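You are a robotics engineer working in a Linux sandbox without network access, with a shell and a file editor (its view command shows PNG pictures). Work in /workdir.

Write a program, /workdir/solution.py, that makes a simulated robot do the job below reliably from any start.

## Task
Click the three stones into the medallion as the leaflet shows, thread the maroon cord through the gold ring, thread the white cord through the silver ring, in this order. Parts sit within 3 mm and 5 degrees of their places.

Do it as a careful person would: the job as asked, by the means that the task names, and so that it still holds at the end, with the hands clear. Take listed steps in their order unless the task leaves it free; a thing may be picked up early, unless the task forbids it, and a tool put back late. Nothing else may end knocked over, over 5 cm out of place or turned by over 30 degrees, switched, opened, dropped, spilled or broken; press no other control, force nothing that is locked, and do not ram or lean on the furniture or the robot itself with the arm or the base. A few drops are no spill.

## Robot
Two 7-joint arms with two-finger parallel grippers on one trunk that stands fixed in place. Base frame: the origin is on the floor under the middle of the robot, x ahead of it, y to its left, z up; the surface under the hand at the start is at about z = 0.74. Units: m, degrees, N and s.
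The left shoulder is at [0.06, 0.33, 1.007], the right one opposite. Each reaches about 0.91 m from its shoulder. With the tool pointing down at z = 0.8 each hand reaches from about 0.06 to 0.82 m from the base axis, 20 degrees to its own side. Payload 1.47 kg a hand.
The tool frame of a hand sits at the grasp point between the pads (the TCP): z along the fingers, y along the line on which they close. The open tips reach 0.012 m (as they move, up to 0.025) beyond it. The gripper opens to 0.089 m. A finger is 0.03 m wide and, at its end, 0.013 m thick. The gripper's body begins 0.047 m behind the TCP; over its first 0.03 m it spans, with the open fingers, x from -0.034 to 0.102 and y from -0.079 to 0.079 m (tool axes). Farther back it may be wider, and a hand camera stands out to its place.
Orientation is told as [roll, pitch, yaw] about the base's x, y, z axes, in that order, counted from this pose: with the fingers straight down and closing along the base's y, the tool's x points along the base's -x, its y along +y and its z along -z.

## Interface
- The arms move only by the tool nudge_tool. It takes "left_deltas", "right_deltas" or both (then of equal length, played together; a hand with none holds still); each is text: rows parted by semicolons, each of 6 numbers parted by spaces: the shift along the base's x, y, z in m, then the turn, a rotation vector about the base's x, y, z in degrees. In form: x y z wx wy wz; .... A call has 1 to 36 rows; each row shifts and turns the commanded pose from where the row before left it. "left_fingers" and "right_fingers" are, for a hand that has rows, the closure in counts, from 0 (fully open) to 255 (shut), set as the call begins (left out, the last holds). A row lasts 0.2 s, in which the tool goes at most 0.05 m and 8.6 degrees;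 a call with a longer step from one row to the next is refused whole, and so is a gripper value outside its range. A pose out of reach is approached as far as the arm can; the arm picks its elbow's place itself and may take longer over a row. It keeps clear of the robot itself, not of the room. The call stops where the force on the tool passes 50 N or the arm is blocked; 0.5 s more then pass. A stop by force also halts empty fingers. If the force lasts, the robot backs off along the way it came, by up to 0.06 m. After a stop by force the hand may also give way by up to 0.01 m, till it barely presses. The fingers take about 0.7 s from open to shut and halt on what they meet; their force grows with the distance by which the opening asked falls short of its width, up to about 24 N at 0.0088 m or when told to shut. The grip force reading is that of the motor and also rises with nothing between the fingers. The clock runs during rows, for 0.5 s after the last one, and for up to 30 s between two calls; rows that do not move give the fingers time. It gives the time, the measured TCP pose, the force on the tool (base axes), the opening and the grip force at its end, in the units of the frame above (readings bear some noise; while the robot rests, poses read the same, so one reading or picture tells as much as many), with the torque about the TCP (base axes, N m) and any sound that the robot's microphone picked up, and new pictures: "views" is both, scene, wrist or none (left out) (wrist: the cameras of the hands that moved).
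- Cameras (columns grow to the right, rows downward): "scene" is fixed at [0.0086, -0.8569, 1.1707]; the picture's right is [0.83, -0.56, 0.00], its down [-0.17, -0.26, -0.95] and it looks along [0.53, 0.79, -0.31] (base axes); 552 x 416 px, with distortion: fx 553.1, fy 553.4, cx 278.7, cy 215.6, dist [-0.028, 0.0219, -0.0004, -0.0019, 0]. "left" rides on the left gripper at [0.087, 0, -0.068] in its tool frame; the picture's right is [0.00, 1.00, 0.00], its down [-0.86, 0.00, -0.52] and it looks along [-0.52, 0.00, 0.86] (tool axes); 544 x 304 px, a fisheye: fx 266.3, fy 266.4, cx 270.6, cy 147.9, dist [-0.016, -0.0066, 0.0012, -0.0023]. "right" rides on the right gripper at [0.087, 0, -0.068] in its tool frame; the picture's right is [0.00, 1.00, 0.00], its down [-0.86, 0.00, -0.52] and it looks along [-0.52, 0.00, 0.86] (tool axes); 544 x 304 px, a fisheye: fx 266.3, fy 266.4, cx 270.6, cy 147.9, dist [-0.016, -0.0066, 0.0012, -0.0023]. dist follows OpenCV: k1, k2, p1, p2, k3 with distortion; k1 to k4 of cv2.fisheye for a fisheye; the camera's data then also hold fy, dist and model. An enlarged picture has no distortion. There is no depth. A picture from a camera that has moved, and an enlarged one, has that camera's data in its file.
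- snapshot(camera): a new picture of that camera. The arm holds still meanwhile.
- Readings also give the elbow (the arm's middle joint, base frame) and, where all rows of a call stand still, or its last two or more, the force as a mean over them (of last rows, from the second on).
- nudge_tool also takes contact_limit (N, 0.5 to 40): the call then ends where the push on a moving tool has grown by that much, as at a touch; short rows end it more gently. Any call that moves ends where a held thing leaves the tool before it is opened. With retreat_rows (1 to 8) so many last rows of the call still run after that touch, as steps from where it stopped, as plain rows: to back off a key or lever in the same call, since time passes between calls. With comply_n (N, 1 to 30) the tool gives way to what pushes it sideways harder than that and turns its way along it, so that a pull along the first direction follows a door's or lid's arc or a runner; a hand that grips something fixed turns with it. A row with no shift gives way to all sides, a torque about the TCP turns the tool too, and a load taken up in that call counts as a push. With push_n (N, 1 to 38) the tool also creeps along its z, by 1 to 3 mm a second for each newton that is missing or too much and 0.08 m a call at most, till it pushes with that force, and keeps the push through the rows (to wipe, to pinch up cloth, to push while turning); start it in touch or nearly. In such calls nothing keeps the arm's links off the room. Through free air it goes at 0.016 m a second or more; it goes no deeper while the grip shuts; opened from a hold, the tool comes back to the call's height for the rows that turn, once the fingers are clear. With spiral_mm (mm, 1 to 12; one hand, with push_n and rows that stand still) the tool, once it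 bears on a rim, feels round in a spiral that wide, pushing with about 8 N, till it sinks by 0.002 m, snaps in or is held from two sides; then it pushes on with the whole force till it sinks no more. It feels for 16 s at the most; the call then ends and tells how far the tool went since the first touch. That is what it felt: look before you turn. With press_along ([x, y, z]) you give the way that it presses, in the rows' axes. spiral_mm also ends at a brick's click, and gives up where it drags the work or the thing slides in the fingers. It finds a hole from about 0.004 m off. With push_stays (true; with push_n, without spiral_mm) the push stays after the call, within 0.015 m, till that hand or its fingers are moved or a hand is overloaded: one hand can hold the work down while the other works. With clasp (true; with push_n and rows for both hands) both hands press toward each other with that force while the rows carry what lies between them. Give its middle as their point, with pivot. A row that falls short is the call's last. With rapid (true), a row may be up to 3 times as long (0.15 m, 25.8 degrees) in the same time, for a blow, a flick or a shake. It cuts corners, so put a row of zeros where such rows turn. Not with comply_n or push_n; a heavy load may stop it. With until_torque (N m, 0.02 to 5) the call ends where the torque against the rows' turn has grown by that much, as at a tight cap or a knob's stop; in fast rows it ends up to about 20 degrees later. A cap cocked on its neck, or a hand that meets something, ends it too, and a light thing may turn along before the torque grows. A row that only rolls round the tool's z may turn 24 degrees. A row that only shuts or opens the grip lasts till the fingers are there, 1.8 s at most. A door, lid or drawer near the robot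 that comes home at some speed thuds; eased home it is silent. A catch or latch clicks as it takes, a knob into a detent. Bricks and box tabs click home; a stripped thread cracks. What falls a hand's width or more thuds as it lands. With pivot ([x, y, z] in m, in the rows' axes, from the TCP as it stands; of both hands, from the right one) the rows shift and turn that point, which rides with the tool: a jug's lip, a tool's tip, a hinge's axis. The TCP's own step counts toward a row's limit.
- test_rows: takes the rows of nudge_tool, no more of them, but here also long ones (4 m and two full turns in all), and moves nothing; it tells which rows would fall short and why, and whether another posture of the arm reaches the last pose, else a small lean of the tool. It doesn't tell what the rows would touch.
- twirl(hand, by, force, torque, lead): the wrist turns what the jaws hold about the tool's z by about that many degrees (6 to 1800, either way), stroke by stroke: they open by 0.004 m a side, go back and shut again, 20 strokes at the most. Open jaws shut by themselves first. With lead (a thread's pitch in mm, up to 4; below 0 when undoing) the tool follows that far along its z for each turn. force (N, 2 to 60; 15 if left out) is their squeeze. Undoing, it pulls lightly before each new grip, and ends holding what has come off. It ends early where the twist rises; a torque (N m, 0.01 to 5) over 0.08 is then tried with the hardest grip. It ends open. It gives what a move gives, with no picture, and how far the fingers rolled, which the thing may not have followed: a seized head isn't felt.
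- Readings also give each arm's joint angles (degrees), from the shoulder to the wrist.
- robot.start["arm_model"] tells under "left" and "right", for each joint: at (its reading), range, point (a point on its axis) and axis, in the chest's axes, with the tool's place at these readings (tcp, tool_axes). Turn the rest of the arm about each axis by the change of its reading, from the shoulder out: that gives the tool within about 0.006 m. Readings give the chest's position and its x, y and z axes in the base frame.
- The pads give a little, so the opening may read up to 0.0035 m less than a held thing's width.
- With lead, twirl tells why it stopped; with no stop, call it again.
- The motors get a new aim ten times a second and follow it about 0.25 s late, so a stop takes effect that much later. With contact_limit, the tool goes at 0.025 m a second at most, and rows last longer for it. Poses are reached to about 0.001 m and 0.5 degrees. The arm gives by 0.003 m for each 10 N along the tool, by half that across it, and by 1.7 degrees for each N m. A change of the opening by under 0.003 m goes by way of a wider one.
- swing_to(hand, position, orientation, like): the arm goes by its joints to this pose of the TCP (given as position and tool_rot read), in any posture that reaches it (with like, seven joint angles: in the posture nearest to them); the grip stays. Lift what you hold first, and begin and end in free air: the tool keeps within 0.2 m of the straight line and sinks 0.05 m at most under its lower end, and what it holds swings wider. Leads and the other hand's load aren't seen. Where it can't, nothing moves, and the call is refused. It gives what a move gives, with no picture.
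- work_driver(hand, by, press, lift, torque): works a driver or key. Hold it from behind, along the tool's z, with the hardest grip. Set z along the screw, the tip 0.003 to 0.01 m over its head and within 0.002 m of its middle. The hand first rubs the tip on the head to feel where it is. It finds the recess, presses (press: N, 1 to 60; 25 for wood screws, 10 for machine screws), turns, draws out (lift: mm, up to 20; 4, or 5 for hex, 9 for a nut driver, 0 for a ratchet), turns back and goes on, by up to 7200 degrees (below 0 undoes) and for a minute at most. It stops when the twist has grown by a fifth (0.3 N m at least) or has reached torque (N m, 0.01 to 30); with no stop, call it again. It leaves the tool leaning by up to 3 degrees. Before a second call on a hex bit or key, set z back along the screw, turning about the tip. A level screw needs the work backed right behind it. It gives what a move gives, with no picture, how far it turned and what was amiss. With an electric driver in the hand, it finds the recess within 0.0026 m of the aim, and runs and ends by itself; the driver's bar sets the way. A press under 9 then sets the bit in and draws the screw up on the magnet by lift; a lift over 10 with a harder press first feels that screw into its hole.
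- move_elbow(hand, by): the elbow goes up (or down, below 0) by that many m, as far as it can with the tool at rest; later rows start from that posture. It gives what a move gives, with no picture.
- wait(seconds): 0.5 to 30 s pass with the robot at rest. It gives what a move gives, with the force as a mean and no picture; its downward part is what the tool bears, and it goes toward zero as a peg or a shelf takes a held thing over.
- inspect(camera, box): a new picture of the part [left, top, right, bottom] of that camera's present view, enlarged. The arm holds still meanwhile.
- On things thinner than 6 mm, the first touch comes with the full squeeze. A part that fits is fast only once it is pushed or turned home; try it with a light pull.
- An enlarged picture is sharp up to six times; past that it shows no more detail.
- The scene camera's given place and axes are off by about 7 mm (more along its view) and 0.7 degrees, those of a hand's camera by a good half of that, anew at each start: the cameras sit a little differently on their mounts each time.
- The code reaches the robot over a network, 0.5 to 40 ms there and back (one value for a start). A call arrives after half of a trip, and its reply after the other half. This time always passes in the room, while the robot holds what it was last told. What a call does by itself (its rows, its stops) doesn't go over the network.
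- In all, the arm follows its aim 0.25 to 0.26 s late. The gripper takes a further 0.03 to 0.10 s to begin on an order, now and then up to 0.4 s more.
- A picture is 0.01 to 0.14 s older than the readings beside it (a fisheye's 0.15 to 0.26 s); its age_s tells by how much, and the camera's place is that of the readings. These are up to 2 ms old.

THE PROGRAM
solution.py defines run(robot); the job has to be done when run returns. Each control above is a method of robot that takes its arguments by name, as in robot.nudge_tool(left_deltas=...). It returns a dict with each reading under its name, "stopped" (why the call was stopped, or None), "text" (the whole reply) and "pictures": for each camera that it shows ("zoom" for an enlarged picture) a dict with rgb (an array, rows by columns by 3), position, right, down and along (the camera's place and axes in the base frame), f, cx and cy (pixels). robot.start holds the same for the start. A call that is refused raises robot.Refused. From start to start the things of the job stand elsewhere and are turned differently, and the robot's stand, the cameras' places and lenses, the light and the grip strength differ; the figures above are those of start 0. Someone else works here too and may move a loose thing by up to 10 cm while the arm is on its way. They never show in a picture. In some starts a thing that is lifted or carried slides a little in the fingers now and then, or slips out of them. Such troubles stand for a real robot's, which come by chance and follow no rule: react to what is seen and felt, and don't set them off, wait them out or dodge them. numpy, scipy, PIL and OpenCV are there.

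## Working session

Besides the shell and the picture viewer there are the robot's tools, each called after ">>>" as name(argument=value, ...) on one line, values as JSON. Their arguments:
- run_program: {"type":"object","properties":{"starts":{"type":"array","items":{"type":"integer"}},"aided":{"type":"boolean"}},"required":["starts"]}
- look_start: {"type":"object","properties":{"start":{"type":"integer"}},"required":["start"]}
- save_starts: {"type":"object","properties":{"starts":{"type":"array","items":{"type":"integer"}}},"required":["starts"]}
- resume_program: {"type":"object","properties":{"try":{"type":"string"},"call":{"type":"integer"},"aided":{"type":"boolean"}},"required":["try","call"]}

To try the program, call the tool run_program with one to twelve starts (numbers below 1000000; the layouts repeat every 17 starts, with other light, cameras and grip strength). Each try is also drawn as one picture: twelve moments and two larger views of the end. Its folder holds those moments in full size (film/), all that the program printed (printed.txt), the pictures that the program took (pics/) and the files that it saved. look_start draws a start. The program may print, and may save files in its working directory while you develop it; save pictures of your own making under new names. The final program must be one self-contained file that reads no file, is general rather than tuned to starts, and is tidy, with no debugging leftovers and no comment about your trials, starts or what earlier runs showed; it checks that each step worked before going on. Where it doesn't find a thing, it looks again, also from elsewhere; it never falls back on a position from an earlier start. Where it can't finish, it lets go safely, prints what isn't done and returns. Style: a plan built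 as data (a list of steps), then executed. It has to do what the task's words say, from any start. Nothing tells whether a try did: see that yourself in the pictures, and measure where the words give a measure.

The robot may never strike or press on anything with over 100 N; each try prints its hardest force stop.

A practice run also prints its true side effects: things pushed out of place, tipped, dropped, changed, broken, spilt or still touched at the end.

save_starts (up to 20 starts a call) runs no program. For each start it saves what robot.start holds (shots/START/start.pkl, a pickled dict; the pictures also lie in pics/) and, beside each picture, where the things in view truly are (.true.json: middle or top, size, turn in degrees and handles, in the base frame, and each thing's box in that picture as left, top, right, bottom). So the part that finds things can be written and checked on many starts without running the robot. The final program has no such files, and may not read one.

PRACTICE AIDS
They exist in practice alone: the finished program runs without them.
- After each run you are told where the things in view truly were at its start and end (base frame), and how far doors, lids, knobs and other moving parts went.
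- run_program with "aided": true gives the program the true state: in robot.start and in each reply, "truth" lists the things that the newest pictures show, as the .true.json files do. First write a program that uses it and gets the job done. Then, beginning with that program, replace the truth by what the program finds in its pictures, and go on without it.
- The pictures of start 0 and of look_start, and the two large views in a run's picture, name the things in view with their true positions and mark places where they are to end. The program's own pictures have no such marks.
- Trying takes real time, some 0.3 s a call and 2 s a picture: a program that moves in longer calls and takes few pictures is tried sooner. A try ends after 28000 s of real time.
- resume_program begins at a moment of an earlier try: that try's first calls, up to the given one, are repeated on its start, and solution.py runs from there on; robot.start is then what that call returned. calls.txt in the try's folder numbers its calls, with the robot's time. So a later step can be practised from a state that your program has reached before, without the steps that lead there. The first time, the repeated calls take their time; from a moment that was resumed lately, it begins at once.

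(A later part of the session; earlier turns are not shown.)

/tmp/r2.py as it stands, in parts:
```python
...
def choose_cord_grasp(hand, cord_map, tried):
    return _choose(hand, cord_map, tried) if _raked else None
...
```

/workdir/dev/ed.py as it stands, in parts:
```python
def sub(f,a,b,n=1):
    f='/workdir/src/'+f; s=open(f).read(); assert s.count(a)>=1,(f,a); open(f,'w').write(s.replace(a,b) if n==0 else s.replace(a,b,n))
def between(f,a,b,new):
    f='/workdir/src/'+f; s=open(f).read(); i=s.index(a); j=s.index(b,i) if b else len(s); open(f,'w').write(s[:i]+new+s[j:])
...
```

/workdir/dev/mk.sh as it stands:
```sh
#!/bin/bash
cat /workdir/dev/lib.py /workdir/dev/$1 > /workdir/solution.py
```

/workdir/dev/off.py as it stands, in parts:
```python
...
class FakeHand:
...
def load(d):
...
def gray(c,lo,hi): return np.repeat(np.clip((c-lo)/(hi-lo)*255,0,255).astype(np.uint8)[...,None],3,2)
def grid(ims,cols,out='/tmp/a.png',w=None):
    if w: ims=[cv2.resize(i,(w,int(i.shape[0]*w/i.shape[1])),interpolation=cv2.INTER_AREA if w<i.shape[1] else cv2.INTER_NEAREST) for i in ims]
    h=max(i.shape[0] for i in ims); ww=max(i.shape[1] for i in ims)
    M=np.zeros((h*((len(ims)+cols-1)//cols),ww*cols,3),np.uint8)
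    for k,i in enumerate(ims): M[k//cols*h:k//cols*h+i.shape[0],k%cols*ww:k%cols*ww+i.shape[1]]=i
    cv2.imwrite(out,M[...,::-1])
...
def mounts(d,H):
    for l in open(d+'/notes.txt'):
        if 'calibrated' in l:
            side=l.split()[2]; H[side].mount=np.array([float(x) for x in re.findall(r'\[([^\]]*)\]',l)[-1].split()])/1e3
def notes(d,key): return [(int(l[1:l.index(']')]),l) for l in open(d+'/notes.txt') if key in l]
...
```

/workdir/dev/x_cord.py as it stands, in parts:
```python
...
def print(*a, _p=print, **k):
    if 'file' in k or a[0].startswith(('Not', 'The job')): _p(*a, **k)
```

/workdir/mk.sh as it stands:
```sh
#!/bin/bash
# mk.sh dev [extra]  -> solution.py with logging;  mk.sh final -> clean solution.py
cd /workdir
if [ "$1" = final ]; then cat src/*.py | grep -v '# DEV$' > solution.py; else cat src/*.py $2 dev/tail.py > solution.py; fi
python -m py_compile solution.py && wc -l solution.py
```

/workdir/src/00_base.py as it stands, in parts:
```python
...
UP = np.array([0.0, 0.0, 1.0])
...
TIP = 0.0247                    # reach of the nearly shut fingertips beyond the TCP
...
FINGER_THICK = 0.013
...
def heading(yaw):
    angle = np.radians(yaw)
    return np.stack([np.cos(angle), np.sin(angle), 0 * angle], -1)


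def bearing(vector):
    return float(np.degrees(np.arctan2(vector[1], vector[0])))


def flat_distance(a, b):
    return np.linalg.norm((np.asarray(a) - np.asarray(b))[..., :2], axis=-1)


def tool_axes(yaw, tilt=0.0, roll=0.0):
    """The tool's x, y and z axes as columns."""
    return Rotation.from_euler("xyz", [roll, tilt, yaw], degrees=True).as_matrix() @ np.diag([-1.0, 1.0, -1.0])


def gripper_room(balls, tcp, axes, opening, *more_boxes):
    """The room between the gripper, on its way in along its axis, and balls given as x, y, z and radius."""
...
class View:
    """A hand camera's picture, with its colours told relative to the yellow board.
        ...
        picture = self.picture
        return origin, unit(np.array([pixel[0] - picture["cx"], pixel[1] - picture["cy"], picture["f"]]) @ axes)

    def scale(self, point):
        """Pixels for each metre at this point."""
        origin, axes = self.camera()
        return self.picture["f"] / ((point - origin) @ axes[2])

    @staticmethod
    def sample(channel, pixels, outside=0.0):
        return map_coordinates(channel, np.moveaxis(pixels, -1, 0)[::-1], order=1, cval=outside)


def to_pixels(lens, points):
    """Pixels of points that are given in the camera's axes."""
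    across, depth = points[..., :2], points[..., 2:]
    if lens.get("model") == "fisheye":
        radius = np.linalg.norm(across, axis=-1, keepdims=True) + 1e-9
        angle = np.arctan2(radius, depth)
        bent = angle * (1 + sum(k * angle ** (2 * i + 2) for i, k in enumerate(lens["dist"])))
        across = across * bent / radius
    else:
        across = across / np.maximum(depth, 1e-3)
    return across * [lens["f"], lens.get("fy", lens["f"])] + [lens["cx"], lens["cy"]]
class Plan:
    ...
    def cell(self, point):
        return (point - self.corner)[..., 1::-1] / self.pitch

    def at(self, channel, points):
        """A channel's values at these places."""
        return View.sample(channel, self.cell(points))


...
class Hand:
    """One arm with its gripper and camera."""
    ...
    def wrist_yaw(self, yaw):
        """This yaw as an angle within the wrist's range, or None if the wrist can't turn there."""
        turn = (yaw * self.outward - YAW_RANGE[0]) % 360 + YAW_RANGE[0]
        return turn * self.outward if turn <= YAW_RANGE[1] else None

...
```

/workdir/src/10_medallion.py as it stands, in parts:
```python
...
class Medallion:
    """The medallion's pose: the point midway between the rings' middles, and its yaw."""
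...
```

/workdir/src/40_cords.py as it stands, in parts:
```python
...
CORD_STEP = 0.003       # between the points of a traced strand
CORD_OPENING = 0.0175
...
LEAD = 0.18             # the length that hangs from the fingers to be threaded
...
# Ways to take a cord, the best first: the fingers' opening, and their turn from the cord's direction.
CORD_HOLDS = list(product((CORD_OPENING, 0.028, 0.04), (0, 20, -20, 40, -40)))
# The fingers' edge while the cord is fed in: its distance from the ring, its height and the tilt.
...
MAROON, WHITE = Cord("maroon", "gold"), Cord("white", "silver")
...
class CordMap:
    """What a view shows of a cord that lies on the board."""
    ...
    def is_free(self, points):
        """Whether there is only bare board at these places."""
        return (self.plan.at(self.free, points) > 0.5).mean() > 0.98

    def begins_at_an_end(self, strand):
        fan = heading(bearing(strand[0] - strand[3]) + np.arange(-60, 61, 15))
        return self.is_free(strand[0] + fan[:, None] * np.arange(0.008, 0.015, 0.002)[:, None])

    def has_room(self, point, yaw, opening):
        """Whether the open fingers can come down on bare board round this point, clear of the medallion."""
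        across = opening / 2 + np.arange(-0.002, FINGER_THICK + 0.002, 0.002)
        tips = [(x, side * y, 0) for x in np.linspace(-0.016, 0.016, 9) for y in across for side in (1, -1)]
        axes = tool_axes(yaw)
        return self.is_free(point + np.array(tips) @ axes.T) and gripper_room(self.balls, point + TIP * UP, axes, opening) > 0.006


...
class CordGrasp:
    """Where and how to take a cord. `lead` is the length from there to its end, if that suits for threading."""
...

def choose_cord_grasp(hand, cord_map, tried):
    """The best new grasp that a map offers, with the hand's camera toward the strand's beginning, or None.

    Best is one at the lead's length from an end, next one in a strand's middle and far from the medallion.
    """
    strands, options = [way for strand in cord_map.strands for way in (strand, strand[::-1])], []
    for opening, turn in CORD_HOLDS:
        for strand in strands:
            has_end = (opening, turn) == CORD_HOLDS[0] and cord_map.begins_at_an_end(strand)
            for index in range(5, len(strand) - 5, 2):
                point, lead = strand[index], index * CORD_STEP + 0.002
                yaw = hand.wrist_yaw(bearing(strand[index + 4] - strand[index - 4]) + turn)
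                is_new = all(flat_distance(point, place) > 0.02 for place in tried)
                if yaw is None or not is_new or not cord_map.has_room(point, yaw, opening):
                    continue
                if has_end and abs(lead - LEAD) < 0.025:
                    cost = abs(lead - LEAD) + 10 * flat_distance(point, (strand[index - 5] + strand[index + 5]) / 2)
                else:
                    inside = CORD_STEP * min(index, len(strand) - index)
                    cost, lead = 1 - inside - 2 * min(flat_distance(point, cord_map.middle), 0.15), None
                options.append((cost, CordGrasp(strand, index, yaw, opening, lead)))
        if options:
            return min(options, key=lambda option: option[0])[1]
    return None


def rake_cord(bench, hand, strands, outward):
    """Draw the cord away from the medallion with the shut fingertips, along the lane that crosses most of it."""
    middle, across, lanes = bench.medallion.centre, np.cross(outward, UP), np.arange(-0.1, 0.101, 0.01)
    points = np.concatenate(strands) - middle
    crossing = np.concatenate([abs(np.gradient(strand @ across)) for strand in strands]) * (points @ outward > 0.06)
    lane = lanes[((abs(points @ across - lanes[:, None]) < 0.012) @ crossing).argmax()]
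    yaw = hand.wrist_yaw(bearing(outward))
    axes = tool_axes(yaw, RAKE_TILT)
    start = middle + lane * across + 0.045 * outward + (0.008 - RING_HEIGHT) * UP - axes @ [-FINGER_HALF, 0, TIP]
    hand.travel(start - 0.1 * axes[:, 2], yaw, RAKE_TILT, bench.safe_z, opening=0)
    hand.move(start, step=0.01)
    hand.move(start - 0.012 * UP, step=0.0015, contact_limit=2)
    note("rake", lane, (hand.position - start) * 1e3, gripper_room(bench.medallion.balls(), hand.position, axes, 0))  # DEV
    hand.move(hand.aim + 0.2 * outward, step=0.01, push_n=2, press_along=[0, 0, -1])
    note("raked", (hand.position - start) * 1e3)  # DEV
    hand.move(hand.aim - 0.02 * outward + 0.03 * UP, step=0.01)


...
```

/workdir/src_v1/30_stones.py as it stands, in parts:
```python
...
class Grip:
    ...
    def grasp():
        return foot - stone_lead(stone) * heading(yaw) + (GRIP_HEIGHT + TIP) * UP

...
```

View /tmp/a.png

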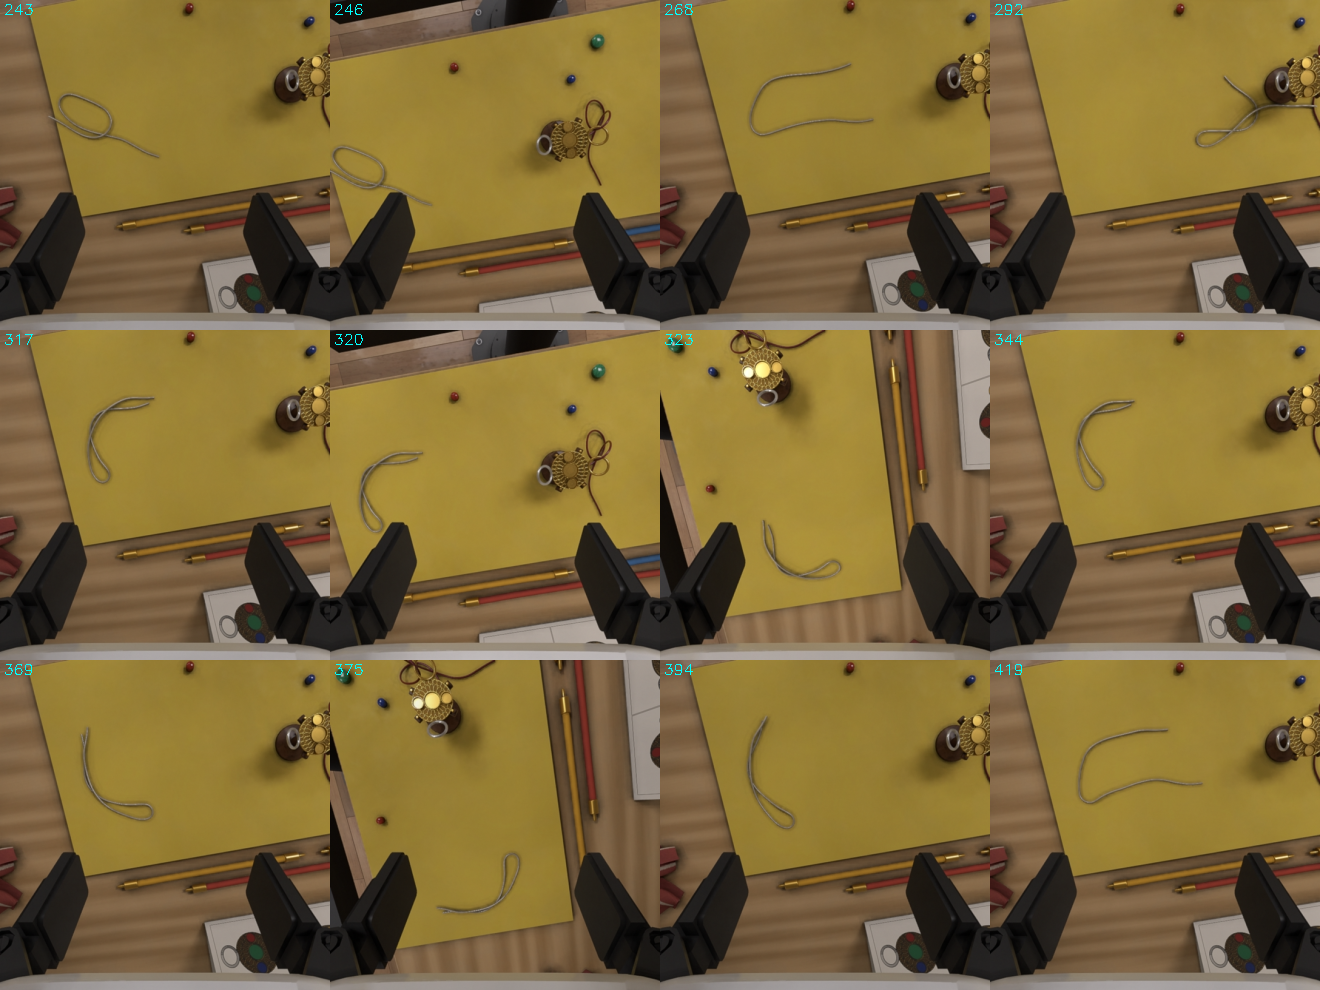

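```bash
cd /workdir/dev && cat off.py ed.py tail.py; cat c2.py | head -50; sed -n 1,60p ../src/10_medallion.py
```

```text
import sys,glob,pickle,os
sys.path.insert(0,'/workdir')
import numpy as np,cv2
np.set_printoptions(precision=3,suppress=True,linewidth=170)
SRC=''.join(open(f).read() for f in sorted(glob.glob('/workdir/src/*.py')))
exec(compile(SRC,'SRC','exec'),globals())
class FakeHand:
    def __init__(s,side): s.side=side; s.mount=np.zeros(6); s.outward=OUTWARD[side]
def load(d):
    log=pickle.load(open(d+'/log.pkl','rb'))
    H={s:FakeHand(s) for s in('left','right')}
    out=[]
    for i,(n,k,r) in enumerate(log):
        if n in('inspect','snapshot') and k['camera']!='scene':
            p=r['pictures']['zoom' if n=='inspect' else k['camera']]
            out.append((i,n,k['camera'],p))
    T={t['name']:t for n,k,r in log for t in r.get('truth',[])}
    return log,H,out,T
def gray(c,lo,hi): return np.repeat(np.clip((c-lo)/(hi-lo)*255,0,255).astype(np.uint8)[...,None],3,2)
def grid(ims,cols,out='/tmp/a.png',w=None):
    if w: ims=[cv2.resize(i,(w,int(i.shape[0]*w/i.shape[1])),interpolation=cv2.INTER_AREA if w<i.shape[1] else cv2.INTER_NEAREST) for i in ims]
    h=max(i.shape[0] for i in ims); ww=max(i.shape[1] for i in ims)
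    M=np.zeros((h*((len(ims)+cols-1)//cols),ww*cols,3),np.uint8)
    for k,i in enumerate(ims): M[k//cols*h:k//cols*h+i.shape[0],k%cols*ww:k%cols*ww+i.shape[1]]=i
    cv2.imwrite(out,M[...,::-1])
import json
def loadpic(f,hand=None):
    p={k:(np.array(v) if isinstance(v,list) else v) for k,v in json.load(open(f.replace('.png','.json'))).items()}
    p['rgb']=cv2.imread(f)[...,::-1].copy()
    return View(p,hand or FakeHand('right'))
def note(*a): print(*a)
import re
def mounts(d,H):
    for l in open(d+'/notes.txt'):
        if 'calibrated' in l:
            side=l.split()[2]; H[side].mount=np.array([float(x) for x in re.findall(r'\[([^\]]*)\]',l)[-1].split()])/1e3
def notes(d,key): return [(int(l[1:l.index(']')]),l) for l in open(d+'/notes.txt') if key in l]
def pose_at(log,i,side):
    while side+'_position' not in log[i][2]: i-=1
    r=log[i][2]; a=r[side+'_tool_rot']; return np.array(r[side+'_position']),tool_axes(a[2],a[1],a[0]),r
def sub(f,a,b,n=1):
    f='/workdir/src/'+f; s=open(f).read(); assert s.count(a)>=1,(f,a); open(f,'w').write(s.replace(a,b) if n==0 else s.replace(a,b,n))
def between(f,a,b,new):
    f='/workdir/src/'+f; s=open(f).read(); i=s.index(a); j=s.index(b,i) if b else len(s); open(f,'w').write(s[:i]+new+s[j:])
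B,M,N,S,T,C,P='00_base.py','10_medallion.py','20_bench.py','30_stones.py','35_setting.py','40_cords.py','90_plan.py'


# ---- dev tail
import pickle as _pickle, traceback as _tb
np.set_printoptions(precision=4, suppress=True, linewidth=170)
_REC = None
def note(*a):
    with open('notes.txt', 'a') as f: print('[%d]' % (len(_REC.log) - 1), *a, file=f)
class _Rec:
    def __init__(s, robot):
        s._r = robot; s.start = robot.start; s.Refused = robot.Refused; s.log = [('start', {}, robot.start)]
    def __getattr__(s, name):
        def f(**k):
            r = getattr(s._r, name)(**k); s.log.append((name, k, r))
            h = [l for l in r['text'].splitlines() if l.startswith('heard')]
            if h or 'out of reach' in r['text'] or (r['stopped'] and 'contact_limit' not in k and 'spiral_mm' not in k): note('  !!', name, h, r['stopped'], [l for l in r['text'].splitlines() if 'out of reach' in l])
            return r
        return f
_real_run = run
def run(robot):
    global _REC
    _REC = _Rec(robot)
    try: _real_run(_REC)
    finally: _pickle.dump(_REC.log, open('log.pkl', 'wb'))
from off import *
import time
d=sys.argv[1]; log,H,out,T=load(d); mounts(d,H)
l=notes(d,'calibrated')[-1][1]; c=np.array([float(x) for x in re.findall(r'\[([^\]]*)\]',l)[1].split()]); med=Medallion(c,0.0)
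FakeHand.wrist_yaw=Hand.wrist_yaw
for i in map(int,sys.argv[3:]):
    n,k,r=log[i]; hand=H[k['camera']]; view=View(r['pictures']['zoom'],hand)
    cord=MAROON if sys.argv[2]=='m' else WHITE
    t=time.time()
    cm=CordMap(view,med,cord,c+[0,0.1*hand.outward,0],(0.25,0.26))
    g=choose_cord_grasp(hand,cm)
    print(i,g and (g.strand[g.index]-c,g.yaw,bearing(g.strand[g.index+4]-g.strand[g.index-4]),g.opening,g.lead),time.time()-t)


# ---------------------------------------------------------------------------------------------
# The medallion

RING_SIDE = {"gold": 1, "silver": -1}   # along the medallion's y; its x runs through the cups
RING_OUT = 0.0387                       # from the medallion's middle to a ring's
RING_RADIUS = 0.0129                    # to the middle of the wire
RING_WIRE = 0.0035
RING_SLOPE = 30.0                       # a ring's outer side is raised by this much
RING_HEIGHT = 0.0685                    # above the board
CUP_FLOOR = -0.0055                     # relative to the rings' middles
WIRE_ANGLES = np.arange(-150, 151, 7.5)


@dataclass
class Medallion:
    """The medallion's pose: the point midway between the rings' middles, and its yaw."""

    centre: np.ndarray
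    yaw: float

    def point(self, local):
        return self.centre + np.asarray(local) @ Rotation.from_euler("z", self.yaw, degrees=True).as_matrix().T

    def in_ring(self, ring, outward=0.0, across=0.0, above=0.0):
        """Points that are given in the axes of a ring."""
        side, slope = RING_SIDE[ring], np.radians(RING_SLOPE)
        y = side * (RING_OUT + outward * np.cos(slope) - above * np.sin(slope))
        z = outward * np.sin(slope) + above * np.cos(slope)
        return self.point(np.stack(np.broadcast_arrays(across, y, z), -1))

    def wire(self, ring, angles):
        angles = np.radians(angles)
        return self.in_ring(ring, RING_RADIUS * np.cos(angles), RING_RADIUS * np.sin(angles))

    @property
    def board_z(self):
        return self.centre[2] - RING_HEIGHT

    def balls(self):
        """The medallion with its rings and its stand, as rows of x, y, z and radius."""
        plate = [at for at in product(np.arange(-0.024, 0.025, 0.004), repeat=2) if np.hypot(*at) < 0.0255]
        parts = [(self.wire(ring, np.arange(0, 360, 15)), RING_WIRE / 2) for ring in RING_SIDE]
        parts += [(self.point([(*at, z) for at in plate for z in (-0.007, 0.004 - RING_HEIGHT)]), 0.004),
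                  (self.point([(*at, -0.0095) for at in product((-0.023, 0.023), repeat=2)]), 0.006),
                  (self.point([(0, 0, -depth) for depth in np.arange(0.018, 0.06, 0.006)]), 0.01)]
        return np.array([[*point, radius] for points, radius in parts for point in points])

    def covers(self, view, points):
        """Whether the medallion or its stand lies in the lines of sight to these points."""
        origin, _ = view.camera()
        parts = [((0, 0, -0.003), 0.035)] + [((0, side * RING_OUT, 0), 0.018) for side in (1, -1)]
        parts += [((0, 0, -depth), 0.012) for depth in (0.02, 0.035, 0.05)] + [((0, 0, 0.004 - RING_HEIGHT), 0.03)]
        sights = (points - origin) / (points - origin)[..., 2:]
        return np.any([flat_distance(origin + sights * (self.point(at) - origin)[2], self.point(at)) < radius
                       for at, radius in parts], axis=0)


def ring_signal(picture, ring):
```

```bash
cd /workdir/dev && cat > c3.py <<'EOF'
from off import *
import time
d=sys.argv[1]; log,H,out,T=load(d); mounts(d,H)
l=notes(d,'calibrated')[-1][1]; c=np.array([float(x) for x in re.findall(r'\[([^\]]*)\]',l)[1].split()]); med=Medallion(c,0.0)
FakeHand.wrist_yaw=Hand.wrist_yaw
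ims=[]
for i in map(int,sys.argv[3:]):
    n,k,r=log[i]; hand=H[k['camera']]; view=View(r['pictures']['zoom'],hand)
    cord=MAROON if sys.argv[2]=='m' else WHITE
    cm=CordMap(view,med,cord,c+[0,0.22*hand.outward,0],(0.25,0.26))
    g=choose_cord_grasp(hand,cm,[])
    im=gray(cm.ridge,0,1); im[...,2]=np.maximum(im[...,2],(cm.free*70).astype(np.uint8)); im=cv2.resize(im,None,fx=3,fy=3,interpolation=cv2.INTER_NEAREST)
    cen=np.concatenate(cm.strands).mean(0)
    for s in cm.strands:
        for j in range(5,len(s)-5,4):
            yaw=bearing(s[j+4]-s[j-4]); 
            pts=s[j]+np.array([(x,y,0) for x in np.linspace(-.016,.016,9) for y in np.linspace(-.008,.008,17)])@tool_axes(yaw).T
            cr=1-cm.plan.at(cm.free,pts).mean()
            print('%.2f%s'%(cr,'*' if cm.has_room(s[j],yaw,CORD_OPENING) else ''),end=' ')
        print()
    if g:
        p=g.strand[g.index]
        for side in (1,-1):
            q=p+np.array([(x,side*(g.opening/2+y),0) for x,y in((-.015,0),(.015,0),(.015,.013),(-.015,.013))])@tool_axes(g.yaw).T
            cv2.polylines(im,[(cm.plan.cell(q)*3).astype(np.int32)],True,(255,0,0),1)
    x,y=(cm.plan.cell(cen)*3).astype(int); im=np.pad(im,((330,330),(330,330),(0,0)))[y:y+660,x:x+660].copy()
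    cv2.putText(im,str(i),(3,24),0,0.9,(0,255,255),2); ims.append(im)
    print(i,g and (g.strand[g.index]-c,round(g.yaw),g.opening,g.lead))
grid(ims,3,w=440)
EOF
python c3.py ../runs/034_start80 w 268 292 317 344 369 394
```

```text
0.28* 0.32* 0.33* 0.33* 0.31* 0.29* 0.29* 0.29* 0.29* 0.31* 0.32* 0.33* 0.33* 0.32* 0.32* 0.33* 0.34* 0.35* 0.38 0.34 0.33* 0.32* 0.31* 0.32* 0.32* 0.33* 0.33* 0.33* 0.32* 0.31* 0.31* 0.31* 0.30* 0.31* 0.30* 0.27* 
268 (array([ 0.028, -0.32 , -0.067]), -83, 0.0175, 0.179)
0.29 0.31 0.31 0.31 0.33 0.44 0.45 0.38 0.38 0.42 0.54 0.53 0.44 0.35 0.32 0.35 0.30 0.28 0.34 0.34 0.33 0.41 0.51 0.54 0.46 0.38 0.42 0.41 0.41 0.43 0.56 0.57 0.44 0.35 
292 (array([ 0.062, -0.1  , -0.067]), -258, 0.028, None)
0.31 0.30 0.29 0.34 0.44 0.48 0.54 0.60 0.66 0.59 0.56 0.50 0.46 0.36 0.35 0.35 0.36 0.32 0.27 0.30 0.34 0.32 0.34 0.45 0.51 0.58 0.57 0.64 0.63 0.56* 0.55 0.45 0.37 0.30 0.30 0.34 
0.30 0.31 0.30 0.34 0.44 0.48 0.54 0.60 0.65 0.58 0.56 0.49 0.45 0.37 0.35 0.35 0.36 0.33 0.28 0.29 0.33 0.33 0.35 0.44 0.50 0.57 0.54 0.56 0.55 0.53 0.55 0.46 0.41 0.31 0.29 0.32 
317 (array([-0.056, -0.317, -0.067]), -241, 0.0175, None)
0.41 0.35 0.32 0.42 0.48 0.50 0.46* 0.43* 0.44* 0.54* 0.52 0.45 0.35 0.33 0.33 0.33 0.32 0.28 0.31 0.35 0.34 0.33 0.34 0.35 0.43 0.50 0.48 0.45* 0.42* 0.44* 0.49 0.48 0.47 0.35 0.33 0.41 
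0.39 0.37 0.32 0.41 0.48 0.50 0.45* 0.42* 0.44* 0.52 0.53 0.48 0.38 0.35 0.33 0.33 0.33 0.28 0.29 0.37 0.35 0.34 0.35 0.35 0.40 0.49 0.50 0.48* 0.43* 0.43* 0.48* 0.52 0.45 0.37 0.34 0.42 
344 (array([-0.021, -0.35 , -0.067]), -8, 0.0175, None)
0.52 0.42* 0.39* 0.46* 0.57* 0.64 0.57* 0.50* 0.49 0.48 0.43 0.33 0.31 0.31 0.32 0.34 0.37 0.31 0.31 0.36 0.31 0.32 0.32 0.35 0.45 0.53 0.51* 0.50* 0.55 0.62 0.56 0.46* 0.39* 0.42* 0.50 
0.46 0.49* 0.43* 0.41* 0.48* 0.57 0.62 0.54 0.49* 0.53* 0.51 0.44 0.33 0.31 0.32 0.32 0.36 0.32 0.31 0.37 0.34 0.32 0.32 0.32 0.34 0.44 0.49 0.49 0.51* 0.57* 0.63 0.56* 0.46* 0.38* 0.44* 0.49 
369 (array([ 0.025, -0.35 , -0.067]), -148, 0.0175, None)
0.43* 0.56 0.63 0.59 0.53* 0.47* 0.51* 0.51* 0.49* 0.54* 0.50 0.42 0.33 0.32 0.33 0.32* 0.33 0.29 0.31 0.36 0.35* 0.34 0.32 0.33 0.35 0.45 0.49 0.52 0.49* 0.52* 0.49* 0.49* 0.53 0.62 0.61 0.53 
0.44* 0.56 0.63 0.59 0.52 0.47* 0.51* 0.51* 0.49* 0.54 0.50 0.42 0.33 0.33 0.33 0.33 0.35 0.29 0.31 0.36 0.35* 0.33 0.33 0.33 0.35 0.45 0.49 0.52 0.49* 0.52* 0.49* 0.49* 0.54 0.61 0.58 0.52 
394 (array([ 0.084, -0.324, -0.067]), -136, 0.0175, None)
```

View /tmp/a.png

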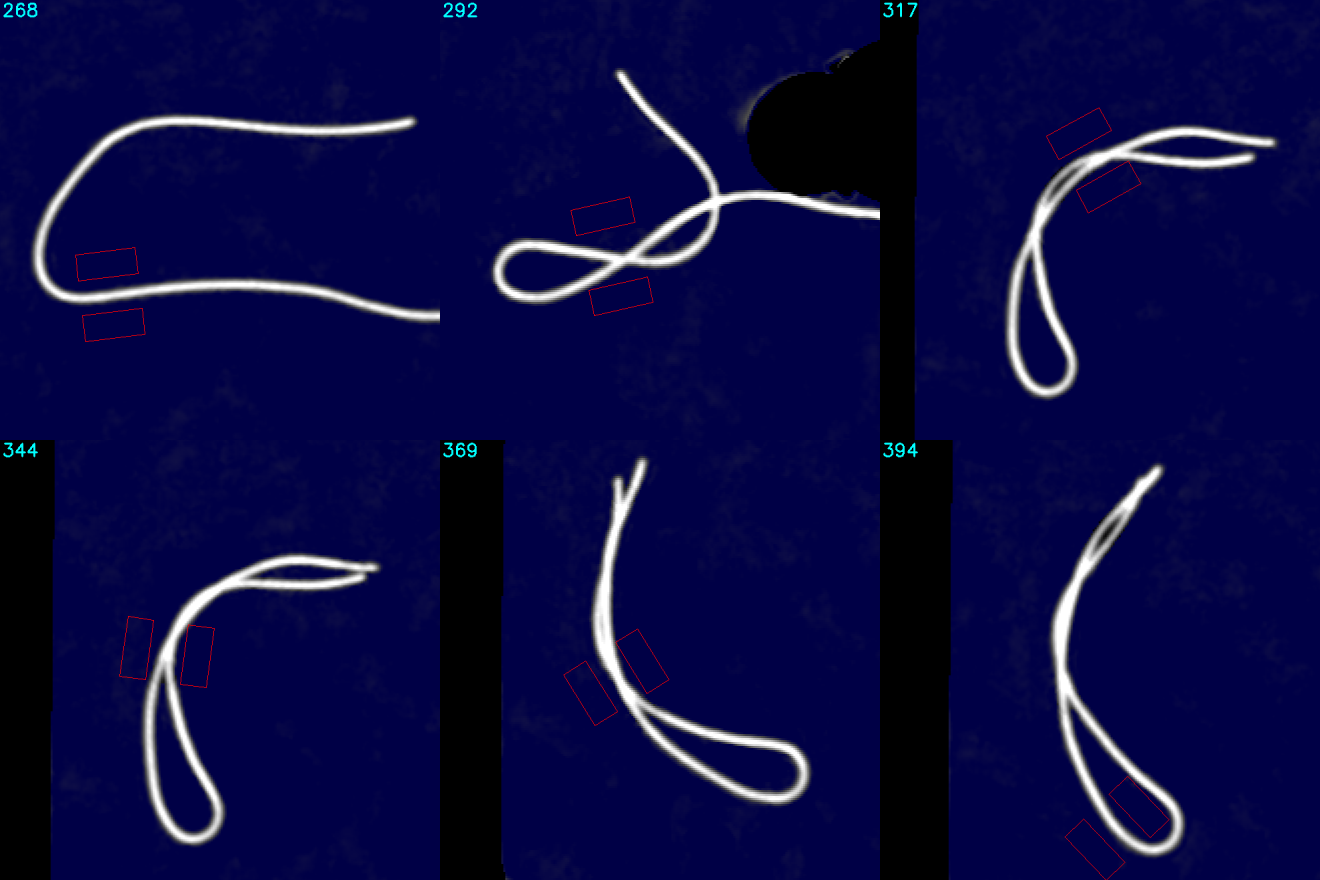

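```bash
cd /workdir/dev && cp -r ../src ../src_v2 && python - <<'EOF'
from ed import *
sub(C,"CORD_HOLDS = list(product((CORD_OPENING, 0.028, 0.04), (0, 20, -20, 40, -40)))",
      "CORD_HOLDS = list(product((CORD_OPENING, 0.01, 0.028, 0.04), (0, 20, -20, 40, -40)))")
sub(C,'''    def has_room(self, point, yaw, opening):
        """Whether the open fingers can come down on bare board round this point, clear of the medallion."""
        across = opening / 2 + np.arange(-0.002, FINGER_THICK + 0.002, 0.002)
        tips = [(x, side * y, 0) for x in np.linspace(-0.016, 0.016, 9) for y in across for side in (1, -1)]
        axes = tool_axes(yaw)
        return self.is_free(point + np.array(tips) @ axes.T) and gripper_room(self.balls, point + TIP * UP, axes, opening) > 0.006
''','''    @staticmethod
    def band(point, yaw, across):
        """Places along the fingers' width, at these distances to either side of a point."""
        sides = np.r_[across, -across][:, None, None] * heading(yaw + 90)
        return point + sides + np.linspace(-0.016, 0.016, 9)[:, None] * heading(yaw)

    def has_room(self, point, yaw, opening):
        """Whether the open fingers can come down on bare board round this point, clear of the medallion."""
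        tips = self.band(point, yaw, opening / 2 + np.arange(-0.001, FINGER_THICK + 0.001, 0.0015))
        return self.is_free(tips) and gripper_room(self.balls, point + TIP * UP, tool_axes(yaw), opening) > 0.006

    def bulk(self, point, yaw, opening):
        """The width of all the cord that the open fingers would have between them."""
        return opening * (1 - self.plan.at(self.free, self.band(point, yaw, np.arange(0.0005, opening / 2, 0.001))).mean())
''')
between(C,"def choose_cord_grasp","def rake_cord",'''def choose_cord_grasp(hand, cord_map, tried):
    """The best new grasp that a map offers, with the hand's camera toward the strand's beginning, or None.

    Best is one at the lead's length from an end. Next is one that takes a single strand,
    in its middle and far from the medallion.
    """
    strands, options = [way for strand in cord_map.strands for way in (strand, strand[::-1])], []
    for rank, (opening, turn) in enumerate(CORD_HOLDS):
        for strand in strands:
            has_end = rank == 0 and cord_map.begins_at_an_end(strand)
            for index in range(5, len(strand) - 5, 2):
                point, lead = strand[index], index * CORD_STEP + 0.002
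                yaw = hand.wrist_yaw(bearing(strand[index + 4] - strand[index - 4]) + turn)
                is_new = all(flat_distance(point, place) > 0.02 for place in tried)
                if yaw is None or not is_new or not cord_map.has_room(point, yaw, opening):
                    continue
                if has_end and abs(lead - LEAD) < 0.025:
                    cost = abs(lead - LEAD) + 10 * flat_distance(point, (strand[index - 5] + strand[index + 5]) / 2)
                else:
                    merit = CORD_STEP * min(index, len(strand) - index) + 2 * min(flat_distance(point, cord_map.middle), 0.15)
                    cost, lead = 0.02 * rank + 300 * max(cord_map.bulk(point, yaw, opening), 0.006) - merit, None
                options.append((cost, CordGrasp(strand, index, yaw, opening, lead)))
        if any(grasp.lead for _, grasp in options):
            break
    return min(options, key=lambda option: option[0])[1] if options else None


''')
EOF
sed -i 's/^            print(.%.2f%s.*$/            pass/; s/^        print()$/        pass/' c3.py
sed -i 's/    g=choose_cord_grasp(hand,cm,\[\])/    t=time.time(); g=choose_cord_grasp(hand,cm,[]); print("%.1fs"%(time.time()-t), g and "%.4f"%cm.bulk(g.strand[g.index],g.yaw,g.opening),end=" ")/' c3.py
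python c3.py ../runs/034_start80 w 243 268 292 317 320 323 344 369 394
```

```text
0.9s 0.0056 243 (array([-0.048, -0.374, -0.067]), -281, 0.0175, None)
0.2s 0.0050 268 (array([ 0.028, -0.32 , -0.067]), -83, 0.0175, 0.179)
0.8s 0.0112 292 (array([ 0.068, -0.102, -0.067]), -259, 0.028, None)
1.9s 0.0058 317 (array([ 0.042, -0.357, -0.067]), -162, 0.0175, None)
2.7s 0.0060 320 (array([ 0.034, -0.335, -0.067]), -156, 0.01, None)
2.0s 0.0062 323 (array([ 0.033, -0.334, -0.067]), -156, 0.01, None)
1.8s 0.0060 344 (array([ 0.058, -0.353, -0.067]), -155, 0.0175, None)
0.2s 0.0053 369 (array([ 0.057, -0.279, -0.067]), -280, 0.0175, 0.197)
1.9s 0.0057 394 (array([ 0.084, -0.324, -0.067]), -136, 0.0175, None)
```

View /tmp/a.png

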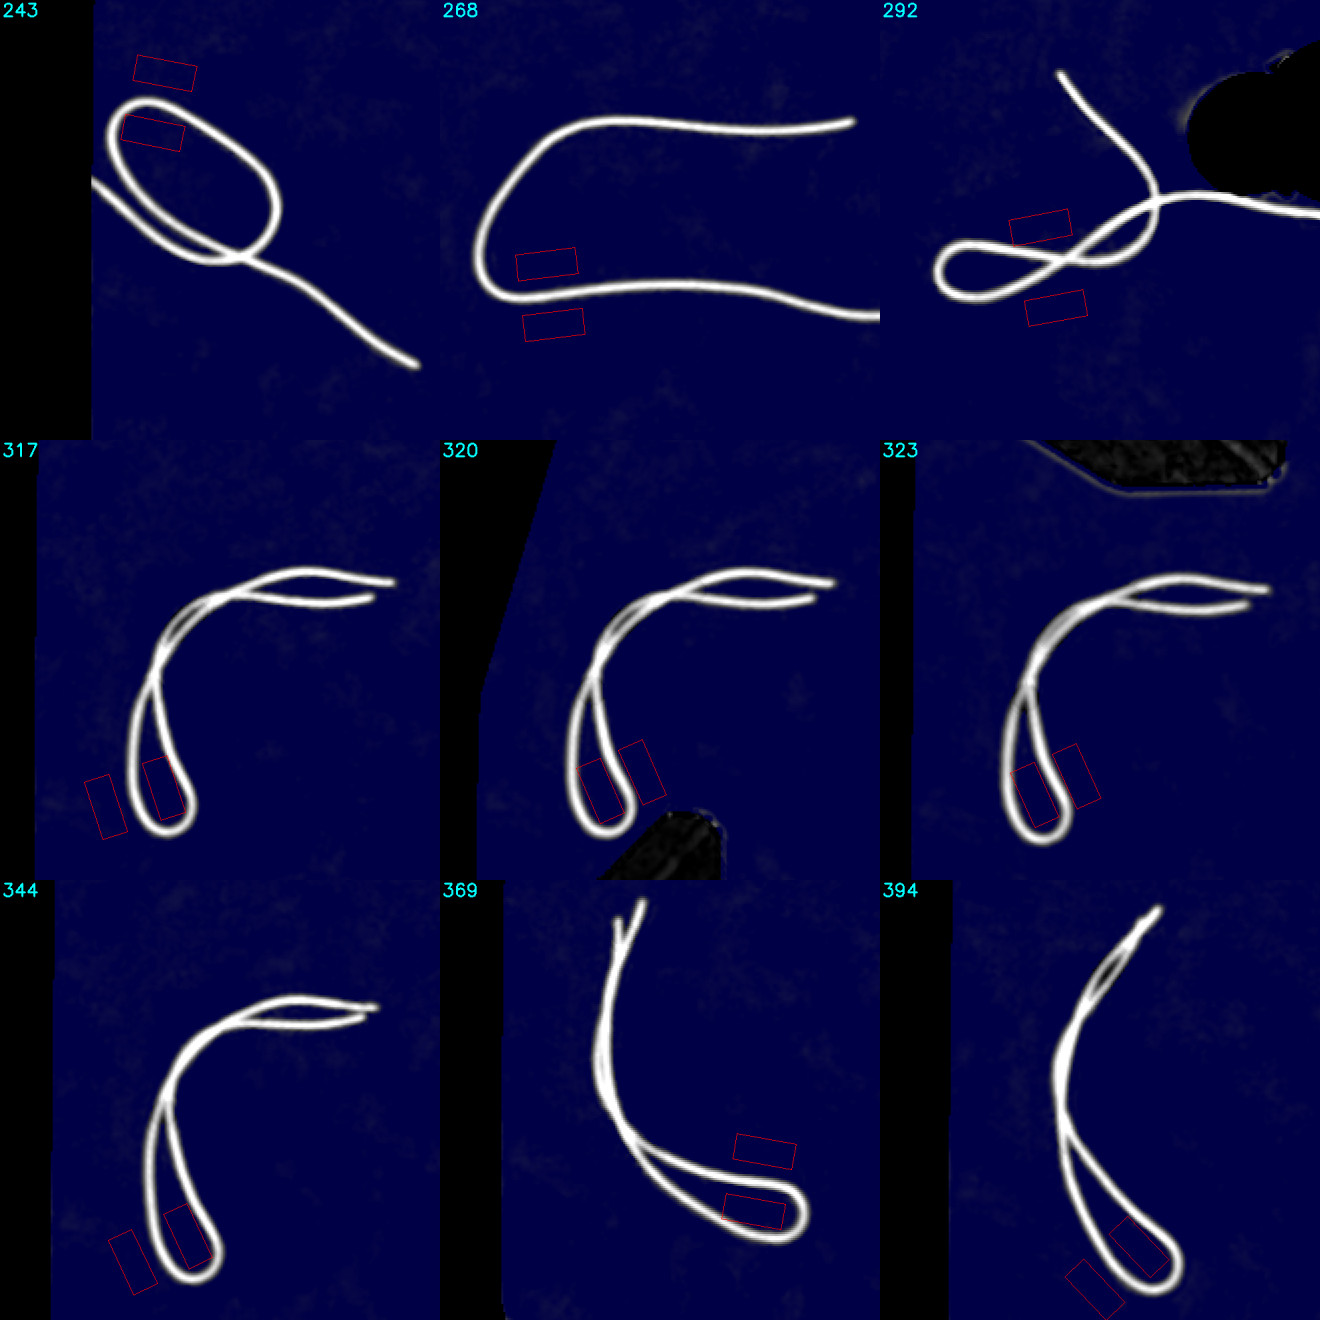

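```bash
cd /workdir/dev && python - <<'EOF'
from ed import *
sub(C,"np.arange(-0.001, FINGER_THICK + 0.001, 0.0015)","np.linspace(-0.001, FINGER_THICK + 0.002, 9)")
EOF
python c3.py ../runs/034_start80 w 243 268 292 317 320 323 344 369 394; cd .. && ./mk.sh dev dev/x_cord.py
```

```text
1.0s 0.0056 243 (array([-0.048, -0.374, -0.067]), -281, 0.0175, None)
0.2s 0.0050 268 (array([ 0.028, -0.32 , -0.067]), -83, 0.0175, 0.179)
0.8s 0.0112 292 (array([ 0.068, -0.102, -0.067]), -259, 0.028, None)
2.2s 0.0069 317 (array([-0.058, -0.241, -0.067]), -105, 0.028, None)
3.3s 0.0074 320 (array([-0.058, -0.24 , -0.067]), -106, 0.028, None)
1.6s 0.0082 323 (array([-0.067, -0.242, -0.067]), -78, 0.028, None)
1.2s 0.0057 344 (array([ 0.045, -0.33 , -0.067]), -154, 0.01, None)
1.2s 0.0057 369 (array([ 0.081, -0.288, -0.067]), -111, 0.01, None)
1.6s 0.0057 394 (array([ 0.079, -0.328, -0.067]), -142, 0.01, None)
1451 solution.py
```

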